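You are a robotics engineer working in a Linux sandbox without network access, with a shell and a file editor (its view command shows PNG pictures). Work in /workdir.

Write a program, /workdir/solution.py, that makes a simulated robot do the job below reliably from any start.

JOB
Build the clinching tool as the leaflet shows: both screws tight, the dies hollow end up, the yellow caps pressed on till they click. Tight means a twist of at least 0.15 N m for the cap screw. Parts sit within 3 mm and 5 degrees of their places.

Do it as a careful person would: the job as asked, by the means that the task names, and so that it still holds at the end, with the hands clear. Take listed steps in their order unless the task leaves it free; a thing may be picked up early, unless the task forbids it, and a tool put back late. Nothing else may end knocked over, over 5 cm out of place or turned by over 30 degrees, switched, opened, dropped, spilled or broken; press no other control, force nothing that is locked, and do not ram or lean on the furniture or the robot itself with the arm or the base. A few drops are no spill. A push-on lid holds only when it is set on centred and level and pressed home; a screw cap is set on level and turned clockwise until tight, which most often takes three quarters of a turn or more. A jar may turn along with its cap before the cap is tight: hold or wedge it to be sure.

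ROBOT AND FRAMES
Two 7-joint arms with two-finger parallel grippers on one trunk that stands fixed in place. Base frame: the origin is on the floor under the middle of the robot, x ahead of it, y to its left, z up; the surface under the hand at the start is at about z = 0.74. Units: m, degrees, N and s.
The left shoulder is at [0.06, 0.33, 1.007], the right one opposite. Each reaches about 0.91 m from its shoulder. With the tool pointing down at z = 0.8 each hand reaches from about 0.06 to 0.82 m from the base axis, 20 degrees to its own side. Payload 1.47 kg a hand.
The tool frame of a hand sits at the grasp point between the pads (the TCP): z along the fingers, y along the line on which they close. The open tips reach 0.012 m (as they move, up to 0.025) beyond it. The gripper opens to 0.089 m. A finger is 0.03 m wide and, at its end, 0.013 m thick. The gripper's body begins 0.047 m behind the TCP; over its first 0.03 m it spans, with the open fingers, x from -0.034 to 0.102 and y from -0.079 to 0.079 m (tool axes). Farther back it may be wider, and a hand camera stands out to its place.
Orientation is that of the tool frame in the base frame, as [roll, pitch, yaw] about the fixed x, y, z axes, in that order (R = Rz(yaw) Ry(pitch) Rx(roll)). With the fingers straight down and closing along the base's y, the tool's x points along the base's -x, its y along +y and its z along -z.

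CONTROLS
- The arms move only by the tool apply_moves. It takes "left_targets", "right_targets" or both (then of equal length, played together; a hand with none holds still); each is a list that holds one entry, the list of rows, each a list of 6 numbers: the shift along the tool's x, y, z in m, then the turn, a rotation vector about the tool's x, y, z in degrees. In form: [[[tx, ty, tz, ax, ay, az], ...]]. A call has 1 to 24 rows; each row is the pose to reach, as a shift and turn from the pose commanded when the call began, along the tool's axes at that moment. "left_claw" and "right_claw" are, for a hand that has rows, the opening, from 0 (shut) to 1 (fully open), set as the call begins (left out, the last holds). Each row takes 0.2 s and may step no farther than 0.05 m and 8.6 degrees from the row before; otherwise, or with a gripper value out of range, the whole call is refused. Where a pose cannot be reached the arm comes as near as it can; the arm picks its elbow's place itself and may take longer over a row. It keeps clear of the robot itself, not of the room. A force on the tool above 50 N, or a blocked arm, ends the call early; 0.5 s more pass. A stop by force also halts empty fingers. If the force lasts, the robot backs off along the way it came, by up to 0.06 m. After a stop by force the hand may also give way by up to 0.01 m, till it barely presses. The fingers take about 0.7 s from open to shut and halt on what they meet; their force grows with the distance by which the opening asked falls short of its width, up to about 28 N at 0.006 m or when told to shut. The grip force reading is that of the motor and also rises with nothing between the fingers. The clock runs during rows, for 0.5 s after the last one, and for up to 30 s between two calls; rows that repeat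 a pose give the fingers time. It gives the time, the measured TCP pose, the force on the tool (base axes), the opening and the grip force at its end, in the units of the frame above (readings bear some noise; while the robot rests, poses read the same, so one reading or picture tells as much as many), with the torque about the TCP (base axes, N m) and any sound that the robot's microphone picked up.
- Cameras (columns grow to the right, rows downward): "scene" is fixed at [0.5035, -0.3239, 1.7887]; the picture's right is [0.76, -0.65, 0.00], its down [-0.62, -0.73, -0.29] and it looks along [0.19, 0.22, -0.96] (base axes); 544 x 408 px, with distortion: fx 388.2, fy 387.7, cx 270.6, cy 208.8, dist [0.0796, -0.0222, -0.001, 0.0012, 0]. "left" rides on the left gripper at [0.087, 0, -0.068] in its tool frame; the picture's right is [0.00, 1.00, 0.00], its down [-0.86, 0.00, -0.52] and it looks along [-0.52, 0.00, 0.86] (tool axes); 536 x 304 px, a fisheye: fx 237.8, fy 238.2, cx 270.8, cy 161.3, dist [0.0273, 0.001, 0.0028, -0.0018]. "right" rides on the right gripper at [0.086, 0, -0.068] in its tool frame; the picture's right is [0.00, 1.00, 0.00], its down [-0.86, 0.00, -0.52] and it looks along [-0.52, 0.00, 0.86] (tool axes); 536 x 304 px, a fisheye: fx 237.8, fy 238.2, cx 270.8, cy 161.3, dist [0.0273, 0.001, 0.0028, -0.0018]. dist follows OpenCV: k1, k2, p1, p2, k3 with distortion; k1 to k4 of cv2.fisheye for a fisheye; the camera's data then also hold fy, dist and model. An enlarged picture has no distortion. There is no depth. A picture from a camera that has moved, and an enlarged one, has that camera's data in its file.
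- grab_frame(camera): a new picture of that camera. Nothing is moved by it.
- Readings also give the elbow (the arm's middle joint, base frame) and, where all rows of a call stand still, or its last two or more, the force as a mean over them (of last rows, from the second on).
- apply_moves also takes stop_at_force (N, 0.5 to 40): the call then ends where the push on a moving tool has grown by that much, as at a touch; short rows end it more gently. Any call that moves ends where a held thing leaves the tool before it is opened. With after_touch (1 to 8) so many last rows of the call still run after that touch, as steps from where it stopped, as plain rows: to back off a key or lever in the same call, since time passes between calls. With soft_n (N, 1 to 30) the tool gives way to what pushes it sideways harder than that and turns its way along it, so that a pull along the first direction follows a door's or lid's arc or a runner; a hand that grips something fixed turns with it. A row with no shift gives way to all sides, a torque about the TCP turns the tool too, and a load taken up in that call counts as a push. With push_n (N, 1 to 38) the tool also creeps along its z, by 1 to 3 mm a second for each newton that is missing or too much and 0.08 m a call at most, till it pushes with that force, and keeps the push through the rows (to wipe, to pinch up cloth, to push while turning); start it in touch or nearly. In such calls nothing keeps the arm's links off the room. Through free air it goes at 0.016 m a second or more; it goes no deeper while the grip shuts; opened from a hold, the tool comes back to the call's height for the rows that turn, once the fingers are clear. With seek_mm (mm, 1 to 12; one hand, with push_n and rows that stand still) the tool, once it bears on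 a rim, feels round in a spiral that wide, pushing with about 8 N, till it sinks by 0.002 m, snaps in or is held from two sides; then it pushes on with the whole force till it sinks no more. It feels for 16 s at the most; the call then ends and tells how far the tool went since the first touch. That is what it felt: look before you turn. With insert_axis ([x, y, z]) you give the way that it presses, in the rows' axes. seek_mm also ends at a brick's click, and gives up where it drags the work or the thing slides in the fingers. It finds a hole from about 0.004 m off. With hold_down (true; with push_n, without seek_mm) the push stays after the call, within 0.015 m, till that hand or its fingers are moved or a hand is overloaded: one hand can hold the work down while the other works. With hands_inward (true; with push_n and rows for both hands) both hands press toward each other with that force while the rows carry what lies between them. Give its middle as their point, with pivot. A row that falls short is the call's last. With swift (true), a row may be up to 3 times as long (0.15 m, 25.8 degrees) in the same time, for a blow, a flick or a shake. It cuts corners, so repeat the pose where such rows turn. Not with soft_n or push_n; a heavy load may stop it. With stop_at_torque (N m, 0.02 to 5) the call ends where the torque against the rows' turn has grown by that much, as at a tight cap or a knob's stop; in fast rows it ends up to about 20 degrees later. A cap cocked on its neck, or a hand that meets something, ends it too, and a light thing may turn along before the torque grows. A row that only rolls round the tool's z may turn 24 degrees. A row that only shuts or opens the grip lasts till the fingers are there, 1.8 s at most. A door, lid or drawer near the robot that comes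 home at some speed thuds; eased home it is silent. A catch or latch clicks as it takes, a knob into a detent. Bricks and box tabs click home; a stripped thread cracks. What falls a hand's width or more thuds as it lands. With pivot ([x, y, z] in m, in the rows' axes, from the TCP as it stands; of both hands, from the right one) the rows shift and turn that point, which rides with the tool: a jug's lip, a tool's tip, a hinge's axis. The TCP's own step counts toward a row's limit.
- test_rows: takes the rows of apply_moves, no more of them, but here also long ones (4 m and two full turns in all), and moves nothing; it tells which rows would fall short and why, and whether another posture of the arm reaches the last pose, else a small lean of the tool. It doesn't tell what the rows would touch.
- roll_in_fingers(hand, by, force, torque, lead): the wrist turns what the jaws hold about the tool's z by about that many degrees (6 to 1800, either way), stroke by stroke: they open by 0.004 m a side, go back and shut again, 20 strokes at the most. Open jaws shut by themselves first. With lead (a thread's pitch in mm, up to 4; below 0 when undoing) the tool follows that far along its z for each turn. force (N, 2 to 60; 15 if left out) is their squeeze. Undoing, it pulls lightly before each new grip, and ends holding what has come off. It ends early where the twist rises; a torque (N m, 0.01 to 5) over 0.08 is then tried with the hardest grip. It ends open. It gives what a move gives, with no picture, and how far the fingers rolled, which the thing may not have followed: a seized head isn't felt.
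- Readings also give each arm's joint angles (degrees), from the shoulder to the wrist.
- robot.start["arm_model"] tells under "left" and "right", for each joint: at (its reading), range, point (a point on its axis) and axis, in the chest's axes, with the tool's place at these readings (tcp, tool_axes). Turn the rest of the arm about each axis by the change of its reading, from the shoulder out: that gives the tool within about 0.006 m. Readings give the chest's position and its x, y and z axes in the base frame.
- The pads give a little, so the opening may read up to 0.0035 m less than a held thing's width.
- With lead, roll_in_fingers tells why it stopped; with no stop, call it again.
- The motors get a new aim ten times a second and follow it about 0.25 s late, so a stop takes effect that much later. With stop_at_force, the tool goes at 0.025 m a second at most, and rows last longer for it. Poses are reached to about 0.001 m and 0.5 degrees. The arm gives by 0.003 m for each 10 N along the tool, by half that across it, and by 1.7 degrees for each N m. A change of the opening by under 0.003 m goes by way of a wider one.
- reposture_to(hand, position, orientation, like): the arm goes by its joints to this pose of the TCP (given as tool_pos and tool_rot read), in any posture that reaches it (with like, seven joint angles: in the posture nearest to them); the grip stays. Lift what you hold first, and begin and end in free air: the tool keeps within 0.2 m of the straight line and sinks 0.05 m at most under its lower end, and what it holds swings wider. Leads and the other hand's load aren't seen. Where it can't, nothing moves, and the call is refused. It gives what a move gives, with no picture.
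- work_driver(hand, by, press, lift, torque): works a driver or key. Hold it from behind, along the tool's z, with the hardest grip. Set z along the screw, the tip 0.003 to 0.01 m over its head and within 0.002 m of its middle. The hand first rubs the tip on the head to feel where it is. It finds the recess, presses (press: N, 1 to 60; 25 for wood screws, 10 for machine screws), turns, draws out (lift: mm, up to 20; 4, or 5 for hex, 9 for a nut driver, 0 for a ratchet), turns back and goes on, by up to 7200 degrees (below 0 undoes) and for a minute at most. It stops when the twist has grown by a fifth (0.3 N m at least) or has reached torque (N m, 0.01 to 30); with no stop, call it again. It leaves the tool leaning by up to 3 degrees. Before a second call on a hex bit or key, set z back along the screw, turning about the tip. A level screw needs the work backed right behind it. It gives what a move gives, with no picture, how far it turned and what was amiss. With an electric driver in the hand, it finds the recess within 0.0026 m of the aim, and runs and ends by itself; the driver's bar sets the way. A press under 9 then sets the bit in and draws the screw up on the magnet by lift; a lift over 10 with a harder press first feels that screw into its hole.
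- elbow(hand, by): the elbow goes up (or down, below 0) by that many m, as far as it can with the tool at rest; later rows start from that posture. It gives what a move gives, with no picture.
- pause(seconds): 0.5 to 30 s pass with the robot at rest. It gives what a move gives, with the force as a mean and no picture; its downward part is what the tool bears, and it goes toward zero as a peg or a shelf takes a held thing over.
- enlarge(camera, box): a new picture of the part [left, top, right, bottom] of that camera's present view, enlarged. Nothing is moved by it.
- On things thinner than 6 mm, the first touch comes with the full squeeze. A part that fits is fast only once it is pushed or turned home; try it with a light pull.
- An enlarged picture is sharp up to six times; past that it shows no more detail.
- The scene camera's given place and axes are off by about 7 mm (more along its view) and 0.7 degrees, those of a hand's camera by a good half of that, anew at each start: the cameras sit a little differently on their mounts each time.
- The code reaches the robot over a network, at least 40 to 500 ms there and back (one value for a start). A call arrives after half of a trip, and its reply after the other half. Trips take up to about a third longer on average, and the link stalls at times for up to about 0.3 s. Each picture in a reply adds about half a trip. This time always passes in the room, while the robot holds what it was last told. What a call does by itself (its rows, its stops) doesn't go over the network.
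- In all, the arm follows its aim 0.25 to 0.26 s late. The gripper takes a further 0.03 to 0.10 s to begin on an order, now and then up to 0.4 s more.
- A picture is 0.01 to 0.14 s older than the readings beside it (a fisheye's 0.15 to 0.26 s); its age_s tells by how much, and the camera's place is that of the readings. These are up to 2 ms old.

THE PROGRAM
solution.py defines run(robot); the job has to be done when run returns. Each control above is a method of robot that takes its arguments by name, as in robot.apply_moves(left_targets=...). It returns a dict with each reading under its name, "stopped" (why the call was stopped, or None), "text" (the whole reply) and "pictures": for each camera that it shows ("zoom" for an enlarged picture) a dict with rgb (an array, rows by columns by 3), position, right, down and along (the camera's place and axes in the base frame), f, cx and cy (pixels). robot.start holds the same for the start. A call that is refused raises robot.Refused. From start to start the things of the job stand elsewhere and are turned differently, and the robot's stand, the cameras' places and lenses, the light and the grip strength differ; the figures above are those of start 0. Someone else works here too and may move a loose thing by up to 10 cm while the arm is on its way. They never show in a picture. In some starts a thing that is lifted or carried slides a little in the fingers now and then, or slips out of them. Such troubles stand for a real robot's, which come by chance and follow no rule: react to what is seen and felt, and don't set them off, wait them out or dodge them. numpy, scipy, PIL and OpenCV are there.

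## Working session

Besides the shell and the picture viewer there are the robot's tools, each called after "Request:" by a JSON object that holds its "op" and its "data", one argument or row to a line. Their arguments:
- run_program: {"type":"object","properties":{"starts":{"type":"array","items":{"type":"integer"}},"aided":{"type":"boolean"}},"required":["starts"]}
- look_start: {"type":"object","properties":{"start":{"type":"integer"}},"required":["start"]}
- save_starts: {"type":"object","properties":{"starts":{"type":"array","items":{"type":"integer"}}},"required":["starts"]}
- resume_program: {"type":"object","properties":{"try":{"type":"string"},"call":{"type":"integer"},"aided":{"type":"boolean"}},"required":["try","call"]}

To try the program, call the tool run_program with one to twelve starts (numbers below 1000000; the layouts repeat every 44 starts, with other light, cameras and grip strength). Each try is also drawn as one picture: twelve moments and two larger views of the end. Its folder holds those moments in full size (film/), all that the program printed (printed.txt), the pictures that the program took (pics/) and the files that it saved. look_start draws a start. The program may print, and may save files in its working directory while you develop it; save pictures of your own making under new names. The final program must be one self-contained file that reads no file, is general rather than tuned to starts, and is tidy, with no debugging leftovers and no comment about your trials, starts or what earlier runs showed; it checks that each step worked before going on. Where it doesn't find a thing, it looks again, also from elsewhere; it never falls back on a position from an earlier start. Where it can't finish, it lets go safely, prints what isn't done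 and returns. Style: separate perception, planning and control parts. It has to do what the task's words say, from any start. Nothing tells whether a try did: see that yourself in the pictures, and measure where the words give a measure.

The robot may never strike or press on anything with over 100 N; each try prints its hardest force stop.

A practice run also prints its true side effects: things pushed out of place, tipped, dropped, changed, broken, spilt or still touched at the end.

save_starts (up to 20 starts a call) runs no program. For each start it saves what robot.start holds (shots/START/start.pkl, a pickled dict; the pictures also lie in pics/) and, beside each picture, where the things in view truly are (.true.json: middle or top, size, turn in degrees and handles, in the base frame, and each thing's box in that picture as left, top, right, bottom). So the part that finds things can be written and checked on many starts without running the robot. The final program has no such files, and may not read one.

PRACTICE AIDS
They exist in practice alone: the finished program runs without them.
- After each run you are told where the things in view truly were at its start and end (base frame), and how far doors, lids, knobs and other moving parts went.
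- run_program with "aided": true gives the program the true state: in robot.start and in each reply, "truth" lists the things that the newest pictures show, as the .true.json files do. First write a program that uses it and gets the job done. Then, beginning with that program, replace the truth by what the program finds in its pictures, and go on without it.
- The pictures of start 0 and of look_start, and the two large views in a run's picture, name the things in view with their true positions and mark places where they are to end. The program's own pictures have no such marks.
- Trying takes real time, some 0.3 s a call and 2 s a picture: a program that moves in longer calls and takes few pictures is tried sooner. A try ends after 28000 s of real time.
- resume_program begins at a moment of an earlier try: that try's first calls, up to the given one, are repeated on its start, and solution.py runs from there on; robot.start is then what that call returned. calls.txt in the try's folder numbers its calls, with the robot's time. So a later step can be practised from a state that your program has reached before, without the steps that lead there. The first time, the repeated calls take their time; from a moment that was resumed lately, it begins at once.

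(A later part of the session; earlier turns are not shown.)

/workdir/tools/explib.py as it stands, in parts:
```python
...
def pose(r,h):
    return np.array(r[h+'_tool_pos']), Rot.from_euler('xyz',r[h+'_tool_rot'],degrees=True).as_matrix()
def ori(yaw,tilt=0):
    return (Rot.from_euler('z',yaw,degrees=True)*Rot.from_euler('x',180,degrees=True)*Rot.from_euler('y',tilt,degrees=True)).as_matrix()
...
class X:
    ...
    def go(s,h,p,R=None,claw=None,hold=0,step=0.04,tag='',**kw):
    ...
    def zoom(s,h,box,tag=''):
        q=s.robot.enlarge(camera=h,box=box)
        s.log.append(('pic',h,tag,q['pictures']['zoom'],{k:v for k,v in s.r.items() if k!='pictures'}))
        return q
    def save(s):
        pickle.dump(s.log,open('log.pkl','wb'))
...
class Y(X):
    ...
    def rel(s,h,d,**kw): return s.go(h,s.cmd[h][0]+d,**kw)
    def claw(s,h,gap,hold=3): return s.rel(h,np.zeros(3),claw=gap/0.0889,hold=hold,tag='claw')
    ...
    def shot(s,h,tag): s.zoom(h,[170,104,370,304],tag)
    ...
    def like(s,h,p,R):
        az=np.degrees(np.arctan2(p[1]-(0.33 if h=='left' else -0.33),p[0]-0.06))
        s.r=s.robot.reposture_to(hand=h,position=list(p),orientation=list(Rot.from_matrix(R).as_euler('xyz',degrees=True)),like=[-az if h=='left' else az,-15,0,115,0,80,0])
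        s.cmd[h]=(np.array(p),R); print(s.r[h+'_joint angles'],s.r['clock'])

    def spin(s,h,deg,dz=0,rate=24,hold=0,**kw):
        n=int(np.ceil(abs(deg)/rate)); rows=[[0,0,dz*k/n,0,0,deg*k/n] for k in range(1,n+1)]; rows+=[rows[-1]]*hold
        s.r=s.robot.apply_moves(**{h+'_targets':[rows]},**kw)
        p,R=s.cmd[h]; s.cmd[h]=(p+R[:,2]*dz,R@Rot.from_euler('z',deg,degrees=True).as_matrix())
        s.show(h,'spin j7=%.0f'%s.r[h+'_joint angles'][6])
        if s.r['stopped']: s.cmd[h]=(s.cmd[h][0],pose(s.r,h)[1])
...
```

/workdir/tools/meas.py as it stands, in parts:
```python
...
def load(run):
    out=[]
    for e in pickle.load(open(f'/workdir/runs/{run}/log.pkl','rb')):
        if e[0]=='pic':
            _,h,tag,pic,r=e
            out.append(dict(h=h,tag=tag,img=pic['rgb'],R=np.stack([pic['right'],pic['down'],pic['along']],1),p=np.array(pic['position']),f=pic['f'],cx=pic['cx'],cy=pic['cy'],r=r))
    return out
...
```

View /workdir/start0/pics/000_scene.png

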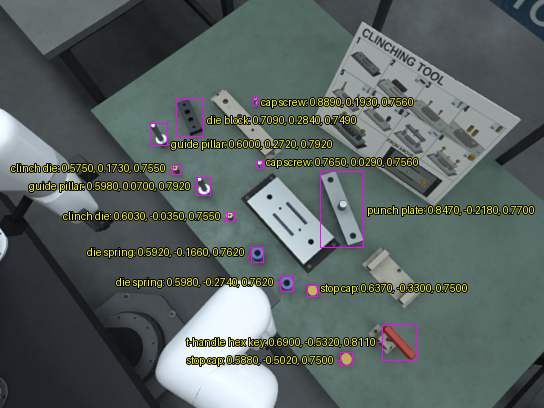

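View /workdir/tmp/a.png

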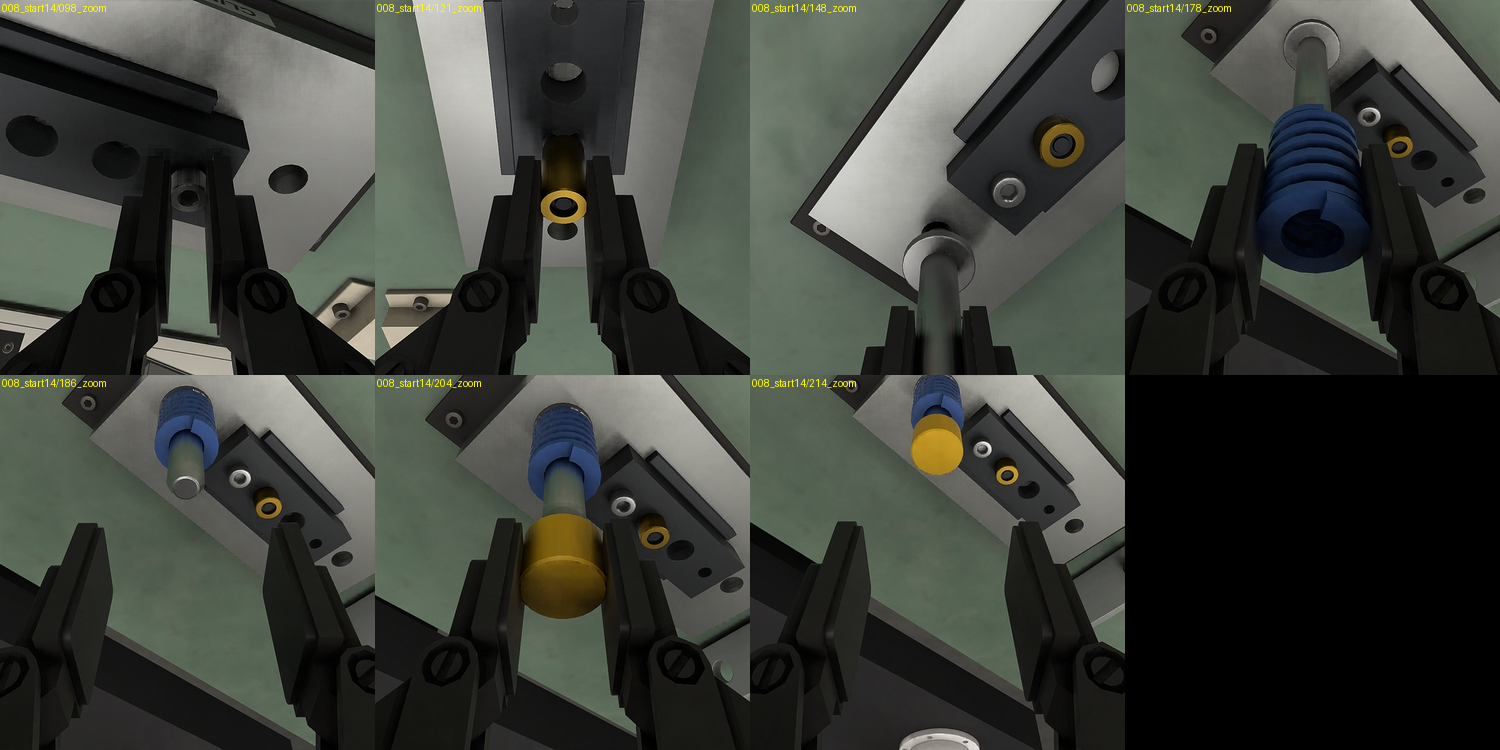

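```bash
cd /workdir; cat tools/tab.py; python tools/tab.py 14 9 1; cat solution.py; ls shots/14 shots/14/pics
```

```text
import json,sys,pickle,glob
import numpy as np
for s in map(int,sys.argv[1:]):
    th={}
    for c in ['scene','left','right']:
        for t in json.load(open(f'shots/{s}/pics/000_{c}.true.json'))['things']:
            th[(t['name'],tuple(t['centre']))]=t
    st=pickle.load(open(f'shots/{s}/start.pkl','rb'))
    sc=st['pictures']['scene']
    print('==',s,len(th),'cam',np.round(sc['position'],2),'f',sc['f'],'chest',np.round(st['chest position'],3), 'L',st['left_tool_pos'][:2], 'R', st['right_tool_pos'][:2])
    line=''
    for k in sorted(th):
        t=th[k]
        line+=f"{t['name'].split()[-1][:5]}({t['centre'][0]:.2f},{t['centre'][1]:.2f}"+(f" z{t['centre'][2]} T{t['tilt']}" if t['tilt']>1 else '')+(f" y{t['yaw']:.0f}" if t['name'] in('die block','punch plate','t-handle hex key') else '')+') '
    print('  ',line)
== 14 14 cam [0.05 0.22 2.13] f 547.3 chest [-0.    -0.     1.007] L [0.4418, 0.1385] R [0.3822, -0.261]
   screw(0.35,0.35) screw(0.37,0.25) die(0.28,0.33) die(0.51,0.23) block(0.73,0.37 y-148) sprin(0.33,-0.05) sprin(0.48,-0.28) pilla(0.61,0.49) pilla(0.66,0.28) leafl(0.74,0.02) plate(0.49,-0.18 z0.76 T111 y3) cap(0.32,-0.31) cap(0.41,-0.29) key(0.44,-0.38 y-90) 
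== 9 14 cam [ 0.16 -0.44  2.13] f 547.3 chest [ 0.    -0.     1.007] L [0.4858, 0.0683] R [0.4087, -0.2167]
   screw(0.53,0.24 z0.745 T82) screw(0.74,0.31) die(0.36,0.31) die(0.44,0.34) block(0.40,0.19 y-6) sprin(0.37,-0.15) sprin(0.66,-0.18) pilla(0.39,0.37) pilla(0.42,0.28) leafl(0.83,-0.06) plate(0.58,-0.40 z0.766 T36 y171) cap(0.38,-0.26) cap(0.50,-0.21) key(0.44,-0.38 y-90) 
== 1 13 cam [-0.12  1.29  1.23] f 547.3 chest [-0.    -0.     1.007] L [0.4345, 0.3107] R [0.3802, -0.093]
   screw(0.50,0.36) screw(0.60,0.40 z0.755 T33) die(0.37,0.57) die(0.69,0.34) block(0.39,0.36 y-110) sprin(0.50,-0.22) sprin(0.60,0.10) pilla(0.34,0.16) pilla(0.66,0.24) plate(0.46,-0.04 z0.776 T12 y-58) cap(0.34,-0.03) cap(0.34,0.05) key(0.44,-0.28 y-90) 
import numpy as np, time, os, pickle
from scipy.spatial.transform import Rotation as Rot
def pose(r,h):
    return np.array(r[h+'_tool_pos']), Rot.from_euler('xyz',r[h+'_tool_rot'],degrees=True).as_matrix()
def ori(yaw,tilt=0):
    return (Rot.from_euler('z',yaw,degrees=True)*Rot.from_euler('x',180,degrees=True)*Rot.from_euler('y',tilt,degrees=True)).as_matrix()
CAM=np.array([0.087,0,-0.068]); ALONG=np.array([-0.517,0,0.856])
class X:
    def __init__(s,robot):
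        s.robot=robot; s.r=robot.start; s.cmd={h:pose(s.r,h) for h in('left','right')}; s.log=[]
    def rep(s,h,p,R):
        s.r=s.robot.reposture_to(hand=h,position=list(p),orientation=list(Rot.from_matrix(R).as_euler('xyz',degrees=True)))
        s.cmd[h]=(np.array(p),R)
    def go(s,h,p,R=None,claw=None,hold=0,step=0.04,tag='',**kw):
        p0,R0=s.cmd[h]; p=np.array(p,float)
        if R is None: R=R0
        d=R0.T@(p-p0); w=Rot.from_matrix(R0.T@R).as_rotvec(degrees=True)
        n=min(24-hold,max(1,int(np.ceil(max(np.linalg.norm(d)/step,np.linalg.norm(w)/8)))))
        rows=[list(d*k/n)+list(w*k/n) for k in range(1,n+1)]
        rows+=[rows[-1]]*hold
        a={h+'_targets':[rows]}
        if claw is not None: a[h+'_claw']=claw
        s.r=r=s.robot.apply_moves(**a,**kw)
        s.cmd[h]=(p,R)
        s.show(h,'go %s %d'%(tag,n))
        if r['stopped']: s.cmd[h]=pose(r,h)
        return r
    def show(s,h,tag):
        r=s.r; p,R=s.cmd[h]; p1,R1=pose(r,h)
        extra={k:v for k,v in r.items() if not k.startswith(('left_','right_','chest')) and k not in('text','truth','pictures','clock','stopped')}
        print(tag,h[0],'t',r['clock'],'pos',p1,'err',np.round((p1-p)*1000,1),np.round(Rot.from_matrix(R1@R.T).as_rotvec(degrees=True),2),'F',r[h+'_wrist_force'],r[h+'_ft_torque'],'gap',r[h+'_finger_gap'],r[h+'_grasp_force'],r['stopped'] or '',extra or '')
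        s.log.append((tag,h,p,R,{k:v for k,v in r.items() if k!='pictures'}))
    def pause(s,h,t):
        s.r=s.robot.pause(seconds=t); s.show(h,'pause')
    def view(s,h,target,yaw,tilt,dist,half=90,tag=''):
        R=ori(yaw,tilt); p=np.array(target)-dist*R@ALONG-R@CAM
        s.go(h,p,R,hold=2,tag=tag)
        return s.zoom(h,[270-half,161-half,270+half,161+half],tag)
    def zoom(s,h,box,tag=''):
        q=s.robot.enlarge(camera=h,box=box)
        s.log.append(('pic',h,tag,q['pictures']['zoom'],{k:v for k,v in s.r.items() if k!='pictures'}))
        return q
    def save(s):
        pickle.dump(s.log,open('log.pkl','wb'))
def tip(gap): return 0.012+np.sqrt(0.055**2-(gap/2-0.0089)**2)-0.042
class Y(X):
    def show(s,h,tag):
        r=s.r; p,R=s.cmd[h]; p1,R1=pose(r,h)
        extra={k:v for k,v in r.items() if not k.startswith(('left_','right_','chest')) and 'allow a turn' not in k and k not in('text','truth','pictures','clock','stopped')}
        if any('out of reach' in k for k in extra): s.cmd[h]=pose(r,h)
        print(tag,h[0],'t%.0f'%r['clock'],'%.4f %.4f %.4f'%tuple(p1),'e %.1f %.1f %.1f'%tuple((p1-p)*1000),'| %.1f %.1f %.1f'%tuple(Rot.from_matrix(R1@R.T).as_rotvec(degrees=True)),'F %.1f %.1f %.1f'%tuple(r[h+'_wrist_force']),'T %.2f %.2f %.2f'%tuple(r[h+'_ft_torque']),'g %.1f %.0f'%(r[h+'_finger_gap']*1000,r[h+'_grasp_force']),(r['stopped'] or '')[:150].replace('the force on the tool changed by as much as was asked; the commanded pose now lies on the row','F')[:90],{k:str(v)[:150] for k,v in extra.items() if not k.startswith('stopped')} or '') if (not s.quiet or r['stopped'] or extra) else None
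        s.log.append((tag,h,p,R,{k:v for k,v in r.items() if k!='pictures'}))
    quiet=False
    def trim(s,h,p,R,n=4,tol=0.00025):
        q=s.quiet; s.quiet=True; es=[]
        for k in range(n):
            p1,R1=pose(s.r,h); e=np.array(p)-p1; es.append(round(float(np.linalg.norm(e[:2]))*1000,1))
            if np.linalg.norm(e[:2])<tol and abs(e[2])<0.0006: break
            s.go(h,s.cmd[h][0]+e,R@R1.T@s.cmd[h][1],hold=1,tag=' trim%.1f'%(np.linalg.norm(e[:2])*1000))
        s.quiet=q; print('  trimmed',es,np.round((pose(s.r,h)[0]-p)*1000,1))
    def rel(s,h,d,**kw): return s.go(h,s.cmd[h][0]+d,**kw)
    def claw(s,h,gap,hold=3): return s.rel(h,np.zeros(3),claw=gap/0.0889,hold=hold,tag='claw')
    def pick(s,h,xy,z,yaw,gap,tilt=0):
        R=ori(yaw,tilt); s.quiet=True
        p=s.cmd[h][0]; s.go(h,[p[0],p[1],0.94]); s.go(h,[*xy,0.94],R,claw=gap/0.0889)
        s.go(h,[*xy,z+0.01],hold=1); s.go(h,[*xy,z],hold=1); s.trim(h,[*xy,z],R,n=2,tol=0.0004)
        s.claw(h,0); s.pp=pose(s.r,h); s.quiet=False; s.rel(h,[0,0,0.03],hold=2,tag='lift'); s.quiet=True; s.go(h,[*xy,0.94]); s.quiet=False
    def shot(s,h,tag): s.zoom(h,[170,104,370,304],tag)
    def pushrows(s,h,n=5,**kw):
        s.r=s.robot.apply_moves(**{h+'_targets':[[[0]*6]*n]},**kw); s.show(h,'push'); s.cmd[h]=pose(s.r,h)
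    def like(s,h,p,R):
        az=np.degrees(np.arctan2(p[1]-(0.33 if h=='left' else -0.33),p[0]-0.06))
        s.r=s.robot.reposture_to(hand=h,position=list(p),orientation=list(Rot.from_matrix(R).as_euler('xyz',degrees=True)),like=[-az if h=='left' else az,-15,0,115,0,80,0])
        s.cmd[h]=(np.array(p),R); print(s.r[h+'_joint angles'],s.r['clock'])

    def spin(s,h,deg,dz=0,rate=24,hold=0,**kw):
        n=int(np.ceil(abs(deg)/rate)); rows=[[0,0,dz*k/n,0,0,deg*k/n] for k in range(1,n+1)]; rows+=[rows[-1]]*hold
        s.r=s.robot.apply_moves(**{h+'_targets':[rows]},**kw)
        p,R=s.cmd[h]; s.cmd[h]=(p+R[:,2]*dz,R@Rot.from_euler('z',deg,degrees=True).as_matrix())
        s.show(h,'spin j7=%.0f'%s.r[h+'_joint angles'][6])
        if s.r['stopped']: s.cmd[h]=(s.cmd[h][0],pose(s.r,h)[1])
    def over(s,h,p,R,up=0.003):
        s.quiet=True; s.go(h,[*p[:2],max(0.94,p[2]+0.03)],R); s.go(h,p+[0,0,up+0.01],hold=1); s.go(h,p+[0,0,up],hold=2); s.trim(h,p+[0,0,up],R); s.quiet=False
def run(robot):
    x=Y(robot) if 'left_tool_pos' in robot.start else None
    h='left'; B=np.array([0.4698,0.0002]); top=0.765
    print(x.r[h+'_joint angles'])
    def drive():
        for k in range(10):
            x.quiet=True
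            x.claw(h,0.02,hold=0)
            x.spin(h,x.r[h+'_joint angles'][6]-125)
            x.claw(h,0,hold=0)
            x.quiet=False
            x.spin(h,250,dz=0.00125*250/360,hold=2,stop_at_torque=0.15)
            if x.r['stopped']:
                x.pause(h,0.5)
                for j in range(3): x.spin(h,4,rate=2,hold=3)
                break
        x.shot(h,'driven')
        x.quiet=True; x.claw(h,0.025); x.rel(h,[0,0,0.03]); x.spin(h,x.r[h+'_joint angles'][6]); x.quiet=False
    x.rel(h,[0,0,-0.0007]); drive()
    # die
    S=[0.5102,0.2252]; z=0.74+0.02+tip(0.016)
    x.pick(h,S,z,0,0.035); off=(np.r_[S,0.74]-x.pp[0])@x.pp[1]
    R=ori(-90); p=np.r_[B+[0,0.014],top+0.018]-R@[off[0],0,off[2]]
    x.over(h,p,R); x.shot(h,'die'); x.rel(h,[0,0,-0.025],step=0.0012,stop_at_force=4); print('mouth',p[2],'bottom',p[2]-0.018)
    x.pushrows(h,8,push_n=15); x.rel(h,[0,0,0.006],hold=3,tag='pull'); x.rel(h,[0,0,-0.006],hold=3,tag='back')
    x.claw(h,0.03); x.rel(h,[0,0,0.05])
    # pillar
    S=[0.6147,0.4886]; z=0.74+0.07+tip(0.016)
    x.pick(h,S,z,10,0.035); off=(np.r_[S,0.74]-x.pp[0])@x.pp[1]
    R=ori(-50); p=np.r_[B+[0,0.084],top]-R@[off[0],0,off[2]]
    x.over(h,p,R); x.zoom(h,[170,30,370,230],'pillar'); x.rel(h,[0,0,-0.026],step=0.0012,stop_at_force=4); print('mouth',p[2],'bottom',p[2]-0.02)
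    x.pushrows(h,8,push_n=15); x.pushrows(h,8,push_n=25); x.rel(h,[0,0,0.009],hold=3,tag='pull'); x.rel(h,[0,0,-0.006],hold=3,tag='back')
    x.claw(h,0.035); x.rel(h,[0,0,0.07]); x.go(h,[0.4,0.3,1.0],ori(0))
    h='right'; x.go(h,[0.35,-0.2,1.0],ori(0))
    S=[0.3313,-0.0496]; z=0.74+0.02+tip(0.031)
    x.pick(h,S,z,45,0.05); off=(np.r_[S,0.74]-x.pp[0])@x.pp[1]
    R=ori(45); p=np.r_[B+[0,0.084],top+0.084]-R@[off[0],0,off[2]]
    x.over(h,p,R); x.shot(h,'spring'); x.rel(h,[0,0,-0.088],step=0.004,stop_at_force=4); print('mouth',p[2],'bottom',p[2]-0.079)
    x.pushrows(h,8,push_n=15); x.rel(h,[0,0,0.009],hold=3,tag='pull'); x.rel(h,[0,0,-0.006],hold=3,tag='back')
    x.claw(h,0.05); x.rel(h,[0,0,0.1]); x.shot(h,'x')
    S=[0.4115,-0.2858]; z=0.74+0.006+tip(0.026)
    x.pick(h,S,z,0,0.045); off=(np.r_[S,0.74]-x.pp[0])@x.pp[1]
    R=ori(45); p=np.r_[B+[0,0.084],top+0.084]-R@[off[0],0,off[2]]
    x.over(h,p,R); x.shot(h,'cap'); x.rel(h,[0,0,-0.022],step=0.0012,stop_at_force=4); print('mouth',p[2])
    for f in (10,18,26): x.pushrows(h,8,push_n=f)
    x.rel(h,[0,0,0.012],hold=3,tag='pull'); x.rel(h,[0,0,-0.006],hold=3,tag='back')
    x.claw(h,0.045); x.rel(h,[0,0,0.1]); x.shot(h,'x')
    x.save()
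shots/14:
pics
start.pkl

shots/14/pics:
000_left.json
000_left.png
000_left.true.json
000_right.json
000_right.png
000_right.true.json
000_scene.json
000_scene.png
000_scene.true.json
```

```bash
cd /workdir; cat tools/montage.py; python tools/montage.py tmp/a.png 4 0.9 $(for i in 0 1 2 3 4 5 6 7 8 9 10 11; do ls shots/$i/pics/*scene.png; done)
```

```text
import sys
from PIL import Image, ImageDraw
out=sys.argv[1]; cols=int(sys.argv[2]); sc=float(sys.argv[3]); fs=sys.argv[4:]
ims=[Image.open(f).convert('RGB') for f in fs]
ims=[i.resize((int(i.width*sc),int(i.height*sc)),Image.LANCZOS) for i in ims]
w=max(i.width for i in ims); h=max(i.height for i in ims)
rows=(len(ims)+cols-1)//cols
M=Image.new('RGB',(w*cols,h*rows))
d=ImageDraw.Draw(M)
for k,i in enumerate(ims):
    M.paste(i,((k%cols)*w,(k//cols)*h)); d.text(((k%cols)*w+2,(k//cols)*h+2),'/'.join(fs[k].split('/')[-3:]).replace('/pics','').replace('.png',''),fill=(255,255,0))
M.save(out)
```

View /workdir/tmp/a.png

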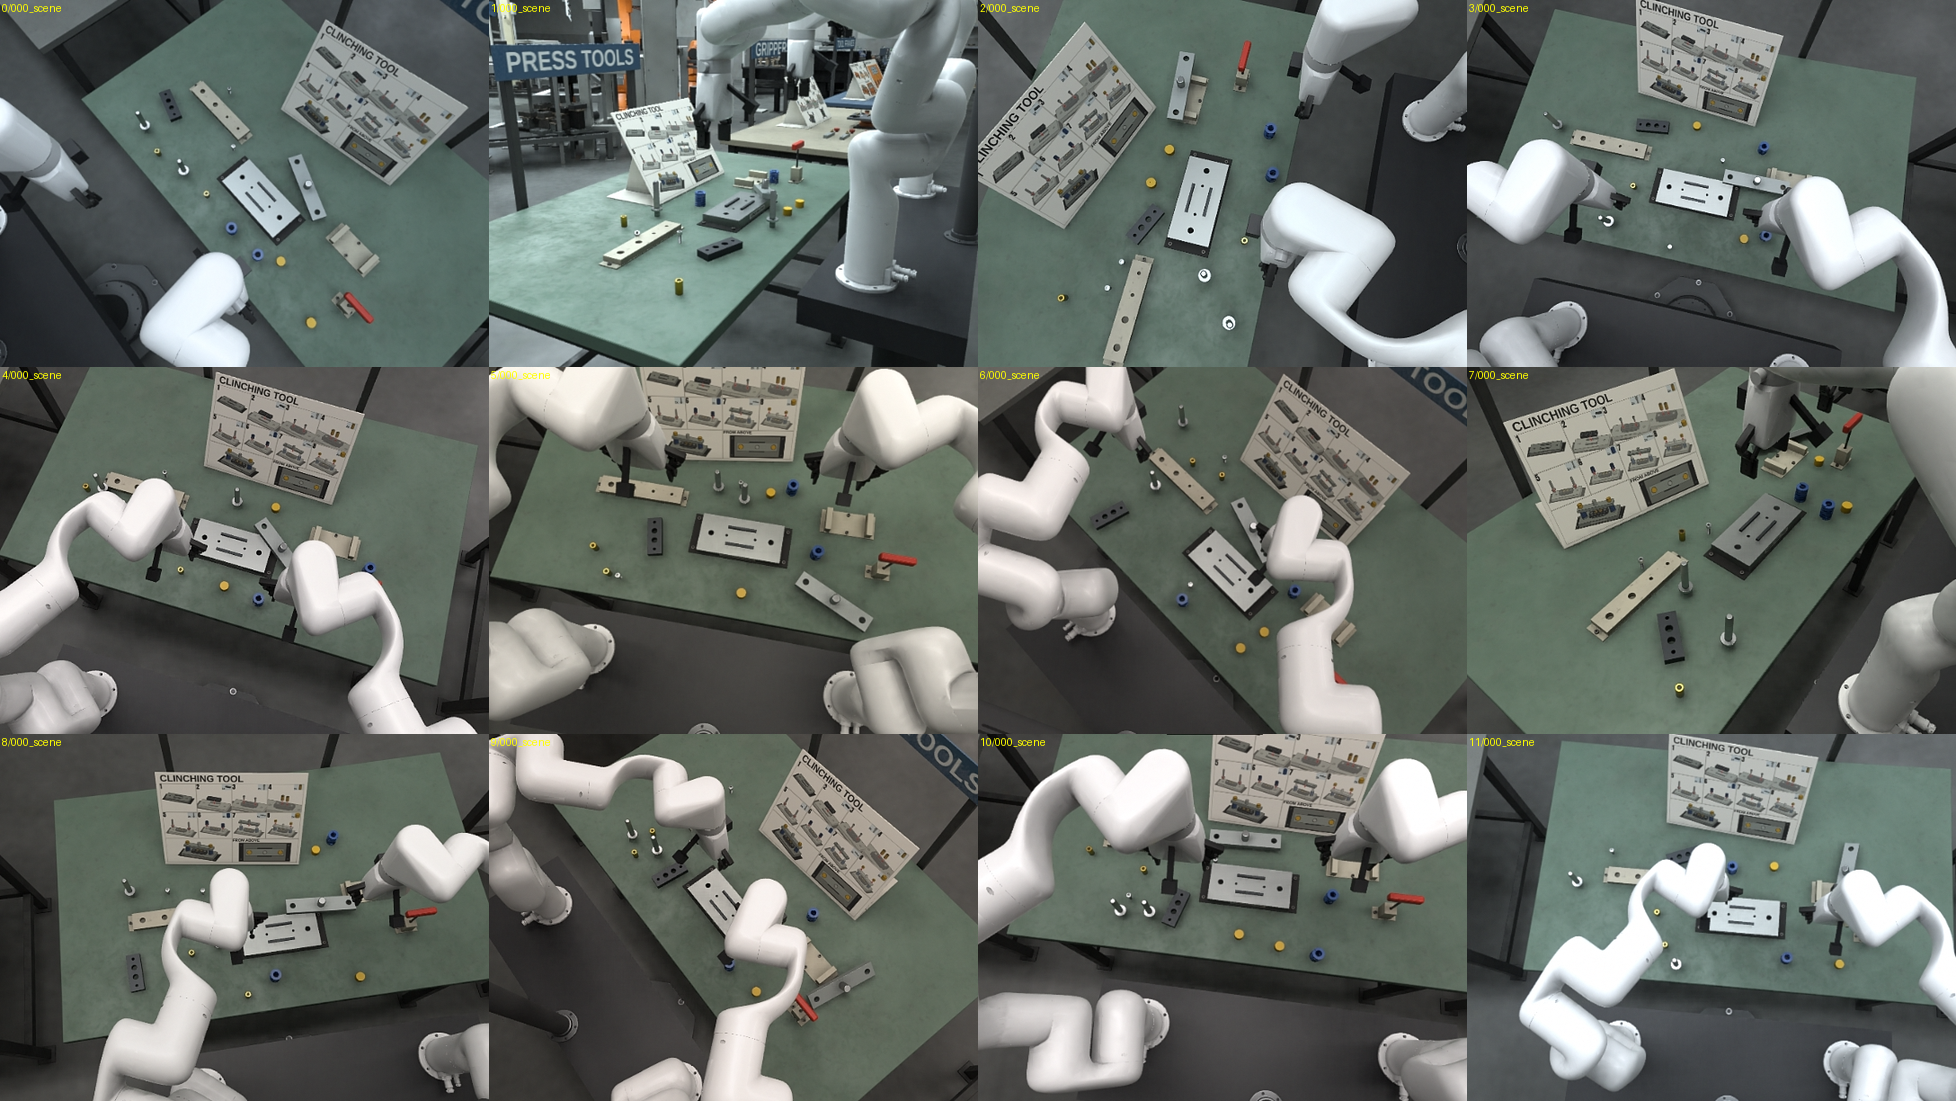

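```bash
cd /workdir; python tools/tab.py $(seq 0 19) | grep -v '^==' | sed 's/(0\./(./g; s/,0\./,./g; s/,-0\./,-./g' | cat -n | cut -c5-; python -c "
import json
d=json.load(open('shots/14/pics/000_scene.true.json'))
print({k:v for k,v in d.items() if k!='things'})
for t in d['things']:
    if 'plate' in t['name'] or 'key' in t['name'] or 'leaf' in t['name']: print(t)
"; cat runs/008_start14/calls.txt | sed -n '85,100p' | cut -c1-200
```

```text
 1	   screw(.77,.03) screw(.89,.19) die(.57,.17) die(.60,-.04) block(.71,.28 y-107) sprin(.59,-.17) sprin(.60,-.27) pilla(.60,.07) pilla(.60,.27) plate(.85,-.22 y67) cap(.59,-.50) cap(.64,-.33) key(.69,-.53 y-90) 
 2	   screw(.50,.36) screw(.60,.40 z0.755 T33) die(.37,.57) die(.69,.34) block(.39,.36 y-110) sprin(.50,-.22) sprin(.60,.10) pilla(.34,.16) pilla(.66,.24) plate(.46,-.04 z0.776 T12 y-58) cap(.34,-.03) cap(.34,.05) key(.44,-.28 y-90) 
 3	   screw(.77,.25) screw(.78,.32) die(.48,.13) die(.89,.37) block(.74,.14 y66) sprin(.45,-.07) sprin(.48,-.19) pilla(.47,.33) pilla(.56,.24) plate(.75,-.26 y95) cap(.74,-.07) cap(.76,.03) key(.59,-.33 y-90) 
 4	   screw(.34,.09) screw(.64,-.01) die(.48,.38) die(.50,.25) block(.71,.24 y-83) sprin(.43,-.19) sprin(.71,-.14) pilla(.37,.29) pilla(.65,.54) plate(.59,-.13 y90) cap(.41,-.13) cap(.75,.10) key(.49,-.33 y-90) 
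 5	   screw(.60,.45) screw(.74,.37) die(.45,.22) die(.62,.58) block(.55,.34 y-125) sprin(.43,-.02) sprin(.61,-.30) pilla(.63,.53) pilla(.71,.13) plate(.60,-.04 z0.775 T12 y53) cap(.45,.08) cap(.73,.01) key(.54,-.28 y-90) 
 6	   screw(.26,.30) screw(.58,.03) die(.26,.34) die(.33,.39) block(.39,.24 y13) sprin(.41,-.21) sprin(.60,-.12) pilla(.54,.01) pilla(.57,.09) leafl(.76,.11) plate(.29,-.27 y64) cap(.27,-.03) cap(.58,-.06) key(.39,-.38 y-90) 
 7	   screw(.31,.20) screw(.66,.42) die(.58,.48) die(.61,.38) block(.29,.52 y167) sprin(.26,.18) sprin(.51,-.02) pilla(.45,.50) pilla(.66,.60) leafl(.80,.18) plate(.55,.19 y-109) cap(.29,-.03) cap(.36,-.04) key(.39,-.23 y-90) 
 8	   screw(.56,.17) screw(.62,.36) die(.35,.53) die(.60,.23) block(.44,.46 y-39) sprin(.37,-.06) sprin(.45,-.08) pilla(.34,.39) pilla(.49,.35) plate(.62,-.27 z0.766 T41 y-114) cap(.34,-.11) cap(.49,-.23) key(.44,-.28 y-90) 
 9	   screw(.64,.26) screw(.65,.37) die(.30,.17) die(.45,.32) block(.41,.48 y3) sprin(.34,.09) sprin(.76,-.17) pilla(.47,.24) pilla(.67,.48) leafl(.81,.14) plate(.54,-.08 y-95) cap(.31,-.16) cap(.72,-.11) key(.44,-.33 y-90) 
10	   screw(.53,.24 z0.745 T82) screw(.74,.31) die(.36,.31) die(.44,.34) block(.40,.19 y-6) sprin(.37,-.15) sprin(.66,-.18) pilla(.39,.37) pilla(.42,.28) leafl(.83,-.06) plate(.58,-.40 z0.766 T36 y171) cap(.38,-.26) cap(.50,-.21) key(.44,-.38 y-90) 
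11	   screw(.40,.43) screw(.54,.21) die(.48,.41) die(.52,.57) block(.38,.30 y164) sprin(.29,-.10) sprin(.46,-.13) pilla(.35,.45) pilla(.36,.37) leafl(.76,.04) plate(.61,.13 y-88) cap(.31,.00) cap(.33,.11) key(.44,-.28 y-90) 
12	   screw(.58,.18) screw(.65,.42) die(.36,.23) die(.46,.26) block(.65,.20 y-68) sprin(.35,-.14) sprin(.62,.04) pilla(.30,.19) pilla(.53,.52) leafl(.84,.05) plate(.63,-.31 z0.77 T22 y170) cap(.35,-.30) cap(.64,-.09) key(.44,-.38 y-90) 
13	   screw(.56,.38) screw(.73,.39) die(.41,.52) die(.42,.58) block(.41,.38 y-146) sprin(.26,-.20) sprin(.27,.16) pilla(.27,.30) pilla(.59,.13) plate(.54,-.09 z0.768 T26 y149) cap(.38,-.18) cap(.53,.13) key(.39,-.28 y-90) 
14	   screw(.34,.10 z0.745 T82) screw(.50,.10 z0.745 T81) die(.32,.29) die(.52,.12) block(.66,.36 y179) sprin(.30,-.27) sprin(.31,.06) pilla(.38,.34) pilla(.38,.46) leafl(.80,-.04) plate(.59,-.17 z0.766 T36 y110) cap(.29,-.04) cap(.50,.03) key(.39,-.33 y-90) 
15	   screw(.35,.35) screw(.37,.25) die(.28,.33) die(.51,.23) block(.73,.37 y-148) sprin(.33,-.05) sprin(.48,-.28) pilla(.61,.49) pilla(.66,.28) leafl(.74,.02) plate(.49,-.18 z0.76 T111 y3) cap(.32,-.31) cap(.41,-.29) key(.44,-.38 y-90) 
16	   screw(.33,.16) screw(.52,.25) die(.30,.60) die(.58,.27) block(.70,.45 y-123) sprin(.46,-.04) sprin(.51,.15) pilla(.31,.50) pilla(.42,.36) plate(.60,.10 y-87) cap(.29,-.22) cap(.60,-.10) key(.39,-.23 y-90) 
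17	   screw(.48,.21) screw(.66,-.03) die(.51,.27) die(.51,.47) block(.42,.17 y-77) sprin(.57,-.21) sprin(.72,-.14) pilla(.49,.38) pilla(.65,.51) plate(.76,-.31 y2) cap(.42,-.21) cap(.48,-.03) key(.54,-.38 y-90) 
18	   screw(.56,.13) screw(.66,.44) die(.27,.07) die(.37,.21) block(.30,.24 y83) sprin(.60,-.23) sprin(.63,-.38) pilla(.37,.26) pilla(.61,.28) plate(.37,-.19 z0.76 T111 y-178) cap(.52,.06) cap(.52,-.16) key(.39,-.38 y-90) 
19	   screw(.49,-.05) screw(.49,.30) die(.24,.25) die(.34,.22) block(.28,.09 y11) sprin(.28,-.03) sprin(.40,-.25) pilla(.36,.30) pilla(.43,.38) plate(.46,-.17 z0.76 T111 y-179) cap(.28,-.25) cap(.59,-.19) key(.39,-.38 y-90) 
20	   screw(.44,.34) screw(.69,.10) die(.46,.40) die(.52,.34) block(.54,.22 y4) sprin(.48,-.16) sprin(.56,-.26) pilla(.45,.48) pilla(.73,-.01) plate(.74,-.26 z0.766 T36 y-96) cap(.39,.06) cap(.43,-.12) key(.54,-.38 y-90) 
{'time_s': 0.0}
{'name': 'punch plate', 'centre': [0.493, -0.179, 0.76], 'size': [0.208, 0.044, 0.06], 'yaw': 3.0, 'tilt': 111, 'foot_top_z': [0.729, 0.792], 'box': [313, 141, 362, 214]}
{'name': 't-handle hex key', 'centre': [0.44, -0.382, 0.811], 'size': [0.084, 0.018, 0.134], 'yaw': -90.0, 'tilt': 1, 'foot_top_z': [0.743, 0.879]}
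{'name': 'leaflet', 'centre': [0.74, 0.024, 0.873], 'size': [0.42, 0.193, 0.265], 'yaw': -87.0, 'tilt': 0, 'foot_top_z': [0.74, 1.005], 'box': [134, 27, 316, 166]}
85 149.9 s apply_moves
86 151.9 s apply_moves
87 153.3 s apply_moves
88 154.8 s apply_moves
89 158.0 s apply_moves
90 159.6 s apply_moves
91 160.9 s apply_moves
92 162.1 s apply_moves
93 163.2 s apply_moves
94 164.4 s apply_moves
95 165.5 s apply_moves
96 165.8 s enlarge
97 167.8 s apply_moves
98 170.1 s apply_moves
99 171.7 s apply_moves
100 173.2 s apply_moves
```

```bash
cd /workdir; cp tools/explib.py solution.py; cat >> solution.py <<'E'
def run(robot):
    x=Y(robot); h='left'
    print(x.r[h+'_joint angles'], x.r[h+'_tool_pos'])
    out=[]
    x.quiet=True
    for k in range(24):
        x.spin(h,4,rate=2,hold=4); out.append('%.2f/%.1f'%(x.r[h+'_ft_torque'][2],x.r[h+'_finger_gap']*1000))
    print(out)
    x.quiet=False
    x.claw(h,0.02); x.spin(h,x.r[h+'_joint angles'][6]-60)
    r=robot.roll_in_fingers(hand=h,by=120,force=60,torque=0.3); print(r['text'][:900])
    x.r=r; x.cmd[h]=pose(r,h); x.claw(h,0.025); x.rel(h,[0,0,0.05]); x.shot(h,'a'); x.go(h,[0.35,0.3,1.0])
    h='right'
    x.like(h,[0.44,-0.382,1.0],ori(0))
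    R=ori(0); x.go(h,[0.44,-0.382,0.93],R,claw=0.5,hold=2); x.zoom(h,[150,64,390,304],'k')
    x.go(h,[0.44,-0.382,0.93],ori(90),hold=2); x.zoom(h,[150,64,390,304],'k')
    x.save()
E
```

```text
(no output)
```

Request:
{"op": "resume_program", "data": {
  "try": "runs/008_start14",
  "call": 95
}}

```text
start 14: the program ran to its end; ended at 234 s after 36 calls; force stops 0; side effects: none; picture: runs/009_start14/film.png
truly, at the start (base frame, m): die block middle [0.73, 0.37, 0.749], turned -148.0 degrees; clinch die middle [0.284, 0.328, 0.755], turned 116.0 degrees; guide pillar middle [0.615, 0.488, 0.792], turned -86.0 degrees; die spring middle [0.477, -0.276, 0.762], turned 143.0 degrees; clinch die middle [0.511, 0.225, 0.755], turned 163.0 degrees; guide pillar middle [0.655, 0.28, 0.792], turned -4.0 degrees; die spring middle [0.332, -0.05, 0.762], turned 32.0 degrees; punch plate middle [0.493, -0.179, 0.76], turned 3.0 degrees; cap screw middle [0.372, 0.247, 0.756], turned -7.0 degrees; stop cap middle [0.412, -0.286, 0.75], turned -140.0 degrees; cap screw middle [0.346, 0.351, 0.756], turned -178.0 degrees; stop cap middle [0.323, -0.309, 0.75], turned -98.0 degrees; t-handle hex key middle [0.44, -0.382, 0.811], turned -90.0 degrees; leaflet middle [0.74, 0.024, 0.873], turned -87.0 degrees
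truly, at the end (base frame, m): die block middle [0.47, 0.0, 0.774], turned 90.0 degrees; clinch die middle [0.284, 0.328, 0.755], turned 116.0 degrees; guide pillar middle [0.615, 0.488, 0.792], turned -86.0 degrees; die spring middle [0.477, -0.276, 0.762], turned 143.0 degrees; clinch die middle [0.47, 0.014, 0.78], turned -12.0 degrees; guide pillar middle [0.655, 0.28, 0.792], turned -4.0 degrees; die spring middle [0.332, -0.05, 0.762], turned 32.0 degrees; punch plate middle [0.493, -0.179, 0.76], turned 3.0 degrees; cap screw middle [0.47, 0.04, 0.775], turned -118.0 degrees; stop cap middle [0.412, -0.286, 0.75], turned -140.0 degrees; stop cap middle [0.323, -0.309, 0.75], turned -98.0 degrees; t-handle hex key middle [0.44, -0.382, 0.811], turned -90.0 degrees
[17.3, 20.4, 21.5, 116.1, -10.3, 45.3, -45.1] [0.4698, 0.0144, 0.8314]
['0.01/15.8', '-0.02/15.8', '0.03/15.8', '0.00/15.8', '-0.01/15.8', '-0.02/15.8', '0.00/15.8', '-0.02/15.8', '0.01/15.8', '0.00/15.8', '0.02/15.8', '0.01/15.8', '0.02/15.8', '0.00/15.8', '0.01/15.8', '-0.02/15.8', '-0.03/15.8', '0.00/15.8', '0.00/15.8', '0.03/15.8', '0.01/15.8', '0.00/15.8', '-0.04/15.8', '0.01/15.8']
go claw 1 l t214 0.4713 0.0144 0.8308 e 1.5 0.0 -0.6 | -0.1 0.0 0.4 F 0.3 0.1 0.1 T 0.01 -0.02 0.00 g 19.7 0  
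spin j7=48 l t216 0.4710 0.0140 0.8307 e 1.2 -0.4 -0.7 | -0.1 0.1 0.5 F 0.2 -0.3 0.3 T -0.02 -0.03 0.03 g 19.7 0  
clock: 218.6
left_tool_pos: [0.4706, 0.0139, 0.8304]
left_tool_rot: [179.9, 0.1, 8.7]
left_wrist_force: [-0.4, 0.2, -0.7]
left_mean force: [-0.21, 0.1, -0.1]
left_ft_torque: [-0.02, 0.01, -0.01]
left_finger_gap: 0.0
left_grasp_force: 22.7
left_joint angles: [30.9, 19.4, 7.0, 116.1, -3.0, 44.7, 48.4]
left_elbow: [0.1812, 0.2509, 1.2671]
right_tool_pos: [0.3, -0.6, 1.0498]
right_tool_rot: [-180.0, -0.2, -40.0]
right_wrist_force: [1.6, 0.8, -0.9]
right_mean force: [-0.08, 0.03, -0.1]
right_ft_torque: [0.0, 0.0, 0.01]
right_finger_gap: 0.0888
right_grasp_force: 0.1
right_joint angles: [-44.3, -23.2, -3.4, 126.0, -1.3, 77.0, -7.1]
right_elbow: [0.0094, -0.2856, 1.2992]
chest position: [-0.0001, -0.0, 1.0071]
chest axes: [[1.0, 0.0, 0.0], [0.0, 1.0, 0.0], [0.0, 0.0, 1.0]]
fingers rolled: 0.0
strokes: 0
stopped: the jaws are shut, and hold nothing
go claw 1 l t220 0.4706 0.0139 0.8304 e 0.0 0.0 0.0 | 0.0 0.0 0.0 F 0.1 -0.2 0.2 T -0.01 -0.02 -0.02 g 24.8 0  
go  2 l t222 0.4716 0.0141 0.8807 e 1.0 0.2 0.3 | -0.1 -0.0 0.1 F 0.1 0.3 0.5 T -0.05 0.01 -0.02 g 24.8 0  
go  9 l t225 0.3510 0.2977 0.9999 e 1.0 -2.3 -0.1 | 0.0 0.0 0.0 F -1.0 0.8 0.1 T -0.02 0.00 0.02 g 24.8 0  
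[-8.0, -17.9, 0.2, 129.6, -0.1, 68.1, -7.9] 227.7
go  2 r t230 0.4411 -0.3831 0.9304 e 1.1 -1.1 0.4 | -0.2 -0.1 0.1 F 0.6 -0.1 0.0 T -0.01 0.02 -0.01 g 43.9 0  
go  12 r t234 0.4402 -0.3820 0.9306 e 0.2 0.0 0.6 | -0.0 -0.2 -0.2 F -0.1 1.0 -0.1 T 0.00 -0.01 -0.03 g 43.9 0
```

```bash
cd /workdir; grep -n enlarge runs/008_start14/calls.txt | head -5; head -3 runs/008_start14/calls.txt; grep -n -i "pause" runs/008_start14/calls.txt
```

```text
22:22 39.7 s enlarge
27:27 47.6 s enlarge
44:44 71.6 s enlarge
76:76 136.8 s enlarge
96:96 165.8 s enlarge
1 3.7 s reposture_to
2 7.2 s reposture_to
3 9.7 s apply_moves
24:24 44.0 s pause
46:46 78.1 s pause
72:72 131.2 s pause
```

Request:
{"op": "resume_program", "data": {
  "try": "runs/008_start14",
  "call": 75
}}

```text
start 14: the program ran to its end; ended at 221 s after 36 calls; force stops 0; side effects: none; picture: runs/010_start14/film.png
truly, at the start (base frame, m): die block middle [0.73, 0.37, 0.749], turned -148.0 degrees; clinch die middle [0.284, 0.328, 0.755], turned 116.0 degrees; guide pillar middle [0.615, 0.488, 0.792], turned -86.0 degrees; die spring middle [0.477, -0.276, 0.762], turned 143.0 degrees; clinch die middle [0.511, 0.225, 0.755], turned 163.0 degrees; guide pillar middle [0.655, 0.28, 0.792], turned -4.0 degrees; die spring middle [0.332, -0.05, 0.762], turned 32.0 degrees; punch plate middle [0.493, -0.179, 0.76], turned 3.0 degrees; cap screw middle [0.372, 0.247, 0.756], turned -7.0 degrees; stop cap middle [0.412, -0.286, 0.75], turned -140.0 degrees; cap screw middle [0.346, 0.351, 0.756], turned -178.0 degrees; stop cap middle [0.323, -0.309, 0.75], turned -98.0 degrees; t-handle hex key middle [0.44, -0.382, 0.811], turned -90.0 degrees; leaflet middle [0.74, 0.024,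 0.873], turned -87.0 degrees
truly, at the end (base frame, m): die block middle [0.47, 0.0, 0.774], turned 90.0 degrees; clinch die middle [0.284, 0.328, 0.755], turned 116.0 degrees; guide pillar middle [0.615, 0.488, 0.792], turned -86.0 degrees; die spring middle [0.477, -0.276, 0.762], turned 143.0 degrees; clinch die middle [0.511, 0.225, 0.755], turned 163.0 degrees; guide pillar middle [0.655, 0.28, 0.792], turned -4.0 degrees; die spring middle [0.332, -0.05, 0.762], turned 32.0 degrees; punch plate middle [0.493, -0.179, 0.76], turned 3.0 degrees; cap screw middle [0.47, 0.04, 0.775], turned -120.0 degrees; stop cap middle [0.412, -0.286, 0.75], turned -140.0 degrees; cap screw middle [0.346, 0.351, 0.756], turned -178.0 degrees; stop cap middle [0.323, -0.309, 0.75], turned -98.0 degrees; t-handle hex key middle [0.44, -0.382, 0.811], turned -90.0 degrees
[1.5, 22.9, 35.1, 120.0, -19.4, 42.5, -110.0] [0.4701, 0.04, 0.811]
['0.14/12.9', '0.12/12.9', '0.11/13.2', '0.05/13.2', '0.05/13.2', '0.02/13.2', '-0.05/13.2', '-0.04/12.9', '-0.02/12.9', '-0.05/12.5', '-0.12/12.1', '-0.02/11.6', '0.09/11.6', '0.15/12.1', '0.13/12.6', '0.11/12.7', '0.12/12.7', '0.10/13.0', '0.09/13.0', '0.04/13.0', '0.03/13.0', '0.00/13.0', '-0.03/12.9', '-0.02/12.9']
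go claw 1 l t185 0.4698 0.0398 0.8109 e -0.3 -0.2 -0.1 | -0.1 -0.0 0.1 F -0.3 0.4 0.7 T 0.02 0.00 -0.02 g 19.8 0  
spin j7=49 l t188 0.4700 0.0392 0.8102 e -0.1 -0.8 -0.8 | 0.2 0.2 0.0 F 0.9 -0.2 0.4 T 0.01 0.00 -0.03 g 19.8 0  
clock: 205.7
left_tool_pos: [0.4706, 0.0407, 0.8108]
left_tool_rot: [-179.7, 0.1, -138.5]
left_wrist_force: [1.1, 0.9, 0.3]
left_mean force: [0.07, -0.6, -0.32]
left_ft_torque: [0.01, 0.03, 0.02]
left_finger_gap: 0.0191
left_grasp_force: 0.1
left_joint angles: [-25.8, 42.2, 67.4, 117.4, -49.2, 55.0, -70.2]
left_elbow: [0.2707, 0.3771, 1.2099]
right_tool_pos: [0.2999, -0.5999, 1.0497]
right_tool_rot: [180.0, -0.2, -40.0]
right_wrist_force: [0.2, -0.7, -0.9]
right_mean force: [0.07, -0.07, -0.12]
right_ft_torque: [0.01, -0.01, -0.01]
right_finger_gap: 0.0888
right_grasp_force: 0.0
right_joint angles: [-44.3, -23.2, -3.4, 126.0, -1.3, 77.0, -7.1]
right_elbow: [0.0096, -0.2838, 1.2955]
chest position: [-0.0001, -0.0, 1.0071]
chest axes: [[1.0, 0.0, 0.0], [0.0, 1.0, 0.0], [0.0, 0.0, 1.0]]
fingers rolled: 120.0
strokes: 3
go claw 1 l t207 0.4706 0.0407 0.8108 e 0.0 0.0 0.0 | 0.0 0.0 0.0 F 1.6 0.8 -0.9 T 0.00 0.00 0.01 g 25.3 0  
go  2 l t209 0.4699 0.0422 0.8604 e -0.7 1.5 -0.4 | -0.1 -0.1 0.1 F 0.0 0.3 -0.1 T -0.03 0.01 -0.03 g 25.3 0  
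go  8 l t211 0.3496 0.3006 1.0030 e -0.4 0.6 3.0 | -0.2 -0.3 -0.0 F -0.4 -0.3 -0.3 T 0.02 -0.02 -0.01 g 25.3 0  
[-7.3, -17.8, -0.5, 129.6, -0.1, 68.2, -7.8] 213.8
go  2 r t217 0.4394 -0.3812 0.9311 e -0.6 0.8 1.1 | -0.1 -0.1 -0.0 F 0.0 -0.5 -0.6 T -0.01 -0.01 0.01 g 43.9 0  
go  12 r t221 0.4404 -0.3810 0.9297 e 0.4 1.0 -0.3 | 0.1 -0.2 -0.0 F -0.1 -0.5 0.5 T -0.03 -0.02 0.03 g 43.9 0
```

```bash
cd /workdir; ls runs/010_start14/pics | grep png; tail -3 runs/010_start14/calls.txt; ls runs/005_start14/pics | grep png | tr '\n' ' '; python - <<'E'
import sys; sys.path.insert(0,'tools')
from meas import *
for i,v in enumerate(load('005_start14')): print(i,v['tag'],end='; ')
E
python tools/montage.py tmp/a.png 3 0.9 $(ls runs/010_start14/pics/*zoom.png | tail -3)
```

```text
136_zoom.png
141_zoom.png
143_zoom.png
109 216.9 s enlarge
110 220.6 s apply_moves
111 220.8 s enlarge
000_left.png 000_right.png 000_scene.png 005_zoom.png 008_zoom.png 010_zoom.png 013_zoom.png 015_zoom.png 018_zoom.png 020_zoom.png 023_zoom.png 025_zoom.png 028_zoom.png 030_zoom.png 033_zoom.png 035_zoom.png 038_zoom.png 040_zoom.png 043_zoom.png 045_zoom.png 048_zoom.png 050_zoom.png 055_zoom.png 058_zoom.png 061_zoom.png 063_zoom.png 066_zoom.png 068_zoom.png 071_zoom.png 073_zoom.png 075_zoom.png 078_zoom.png 081_zoom.png 083_zoom.png 085_zoom.png 088_zoom.png 090_zoom.png 093_zoom.png 095_zoom.png 097_zoom.png 100_zoom.png 102_zoom.png 104_zoom.png 109_zoom.png 111_zoom.png 114_zoom.png 116_zoom.png 119_zoom.png 121_zoom.png 123_zoom.png 125_zoom.png 0 base; 1 base; 2 base; 3 base; 4 screw; 5 screw; 6 screw; 7 die; 8 die; 9 die; 10 rack; 11 rack; 12 pillar; 13 pillar; 14 pillar; 15 pillar; 16 block; 17 block; 18 block; 19 base; 20 base; 21 base; 22 base; 23 spring; 24 spring; 25 spring; 26 plate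; 27 plate; 28 plate; 29 plate; 30 plate; 31 rest; 32 rest; 33 rest; 34 cap; 35 cap; 36 cap; 37 key; 38 key; 39 key; 40 gripside; 41 gripside; 42 gripfront; 43 gripfront; 44 gripfront; 45 gripfront; 46 gripfront; 47 gripfront; 
```

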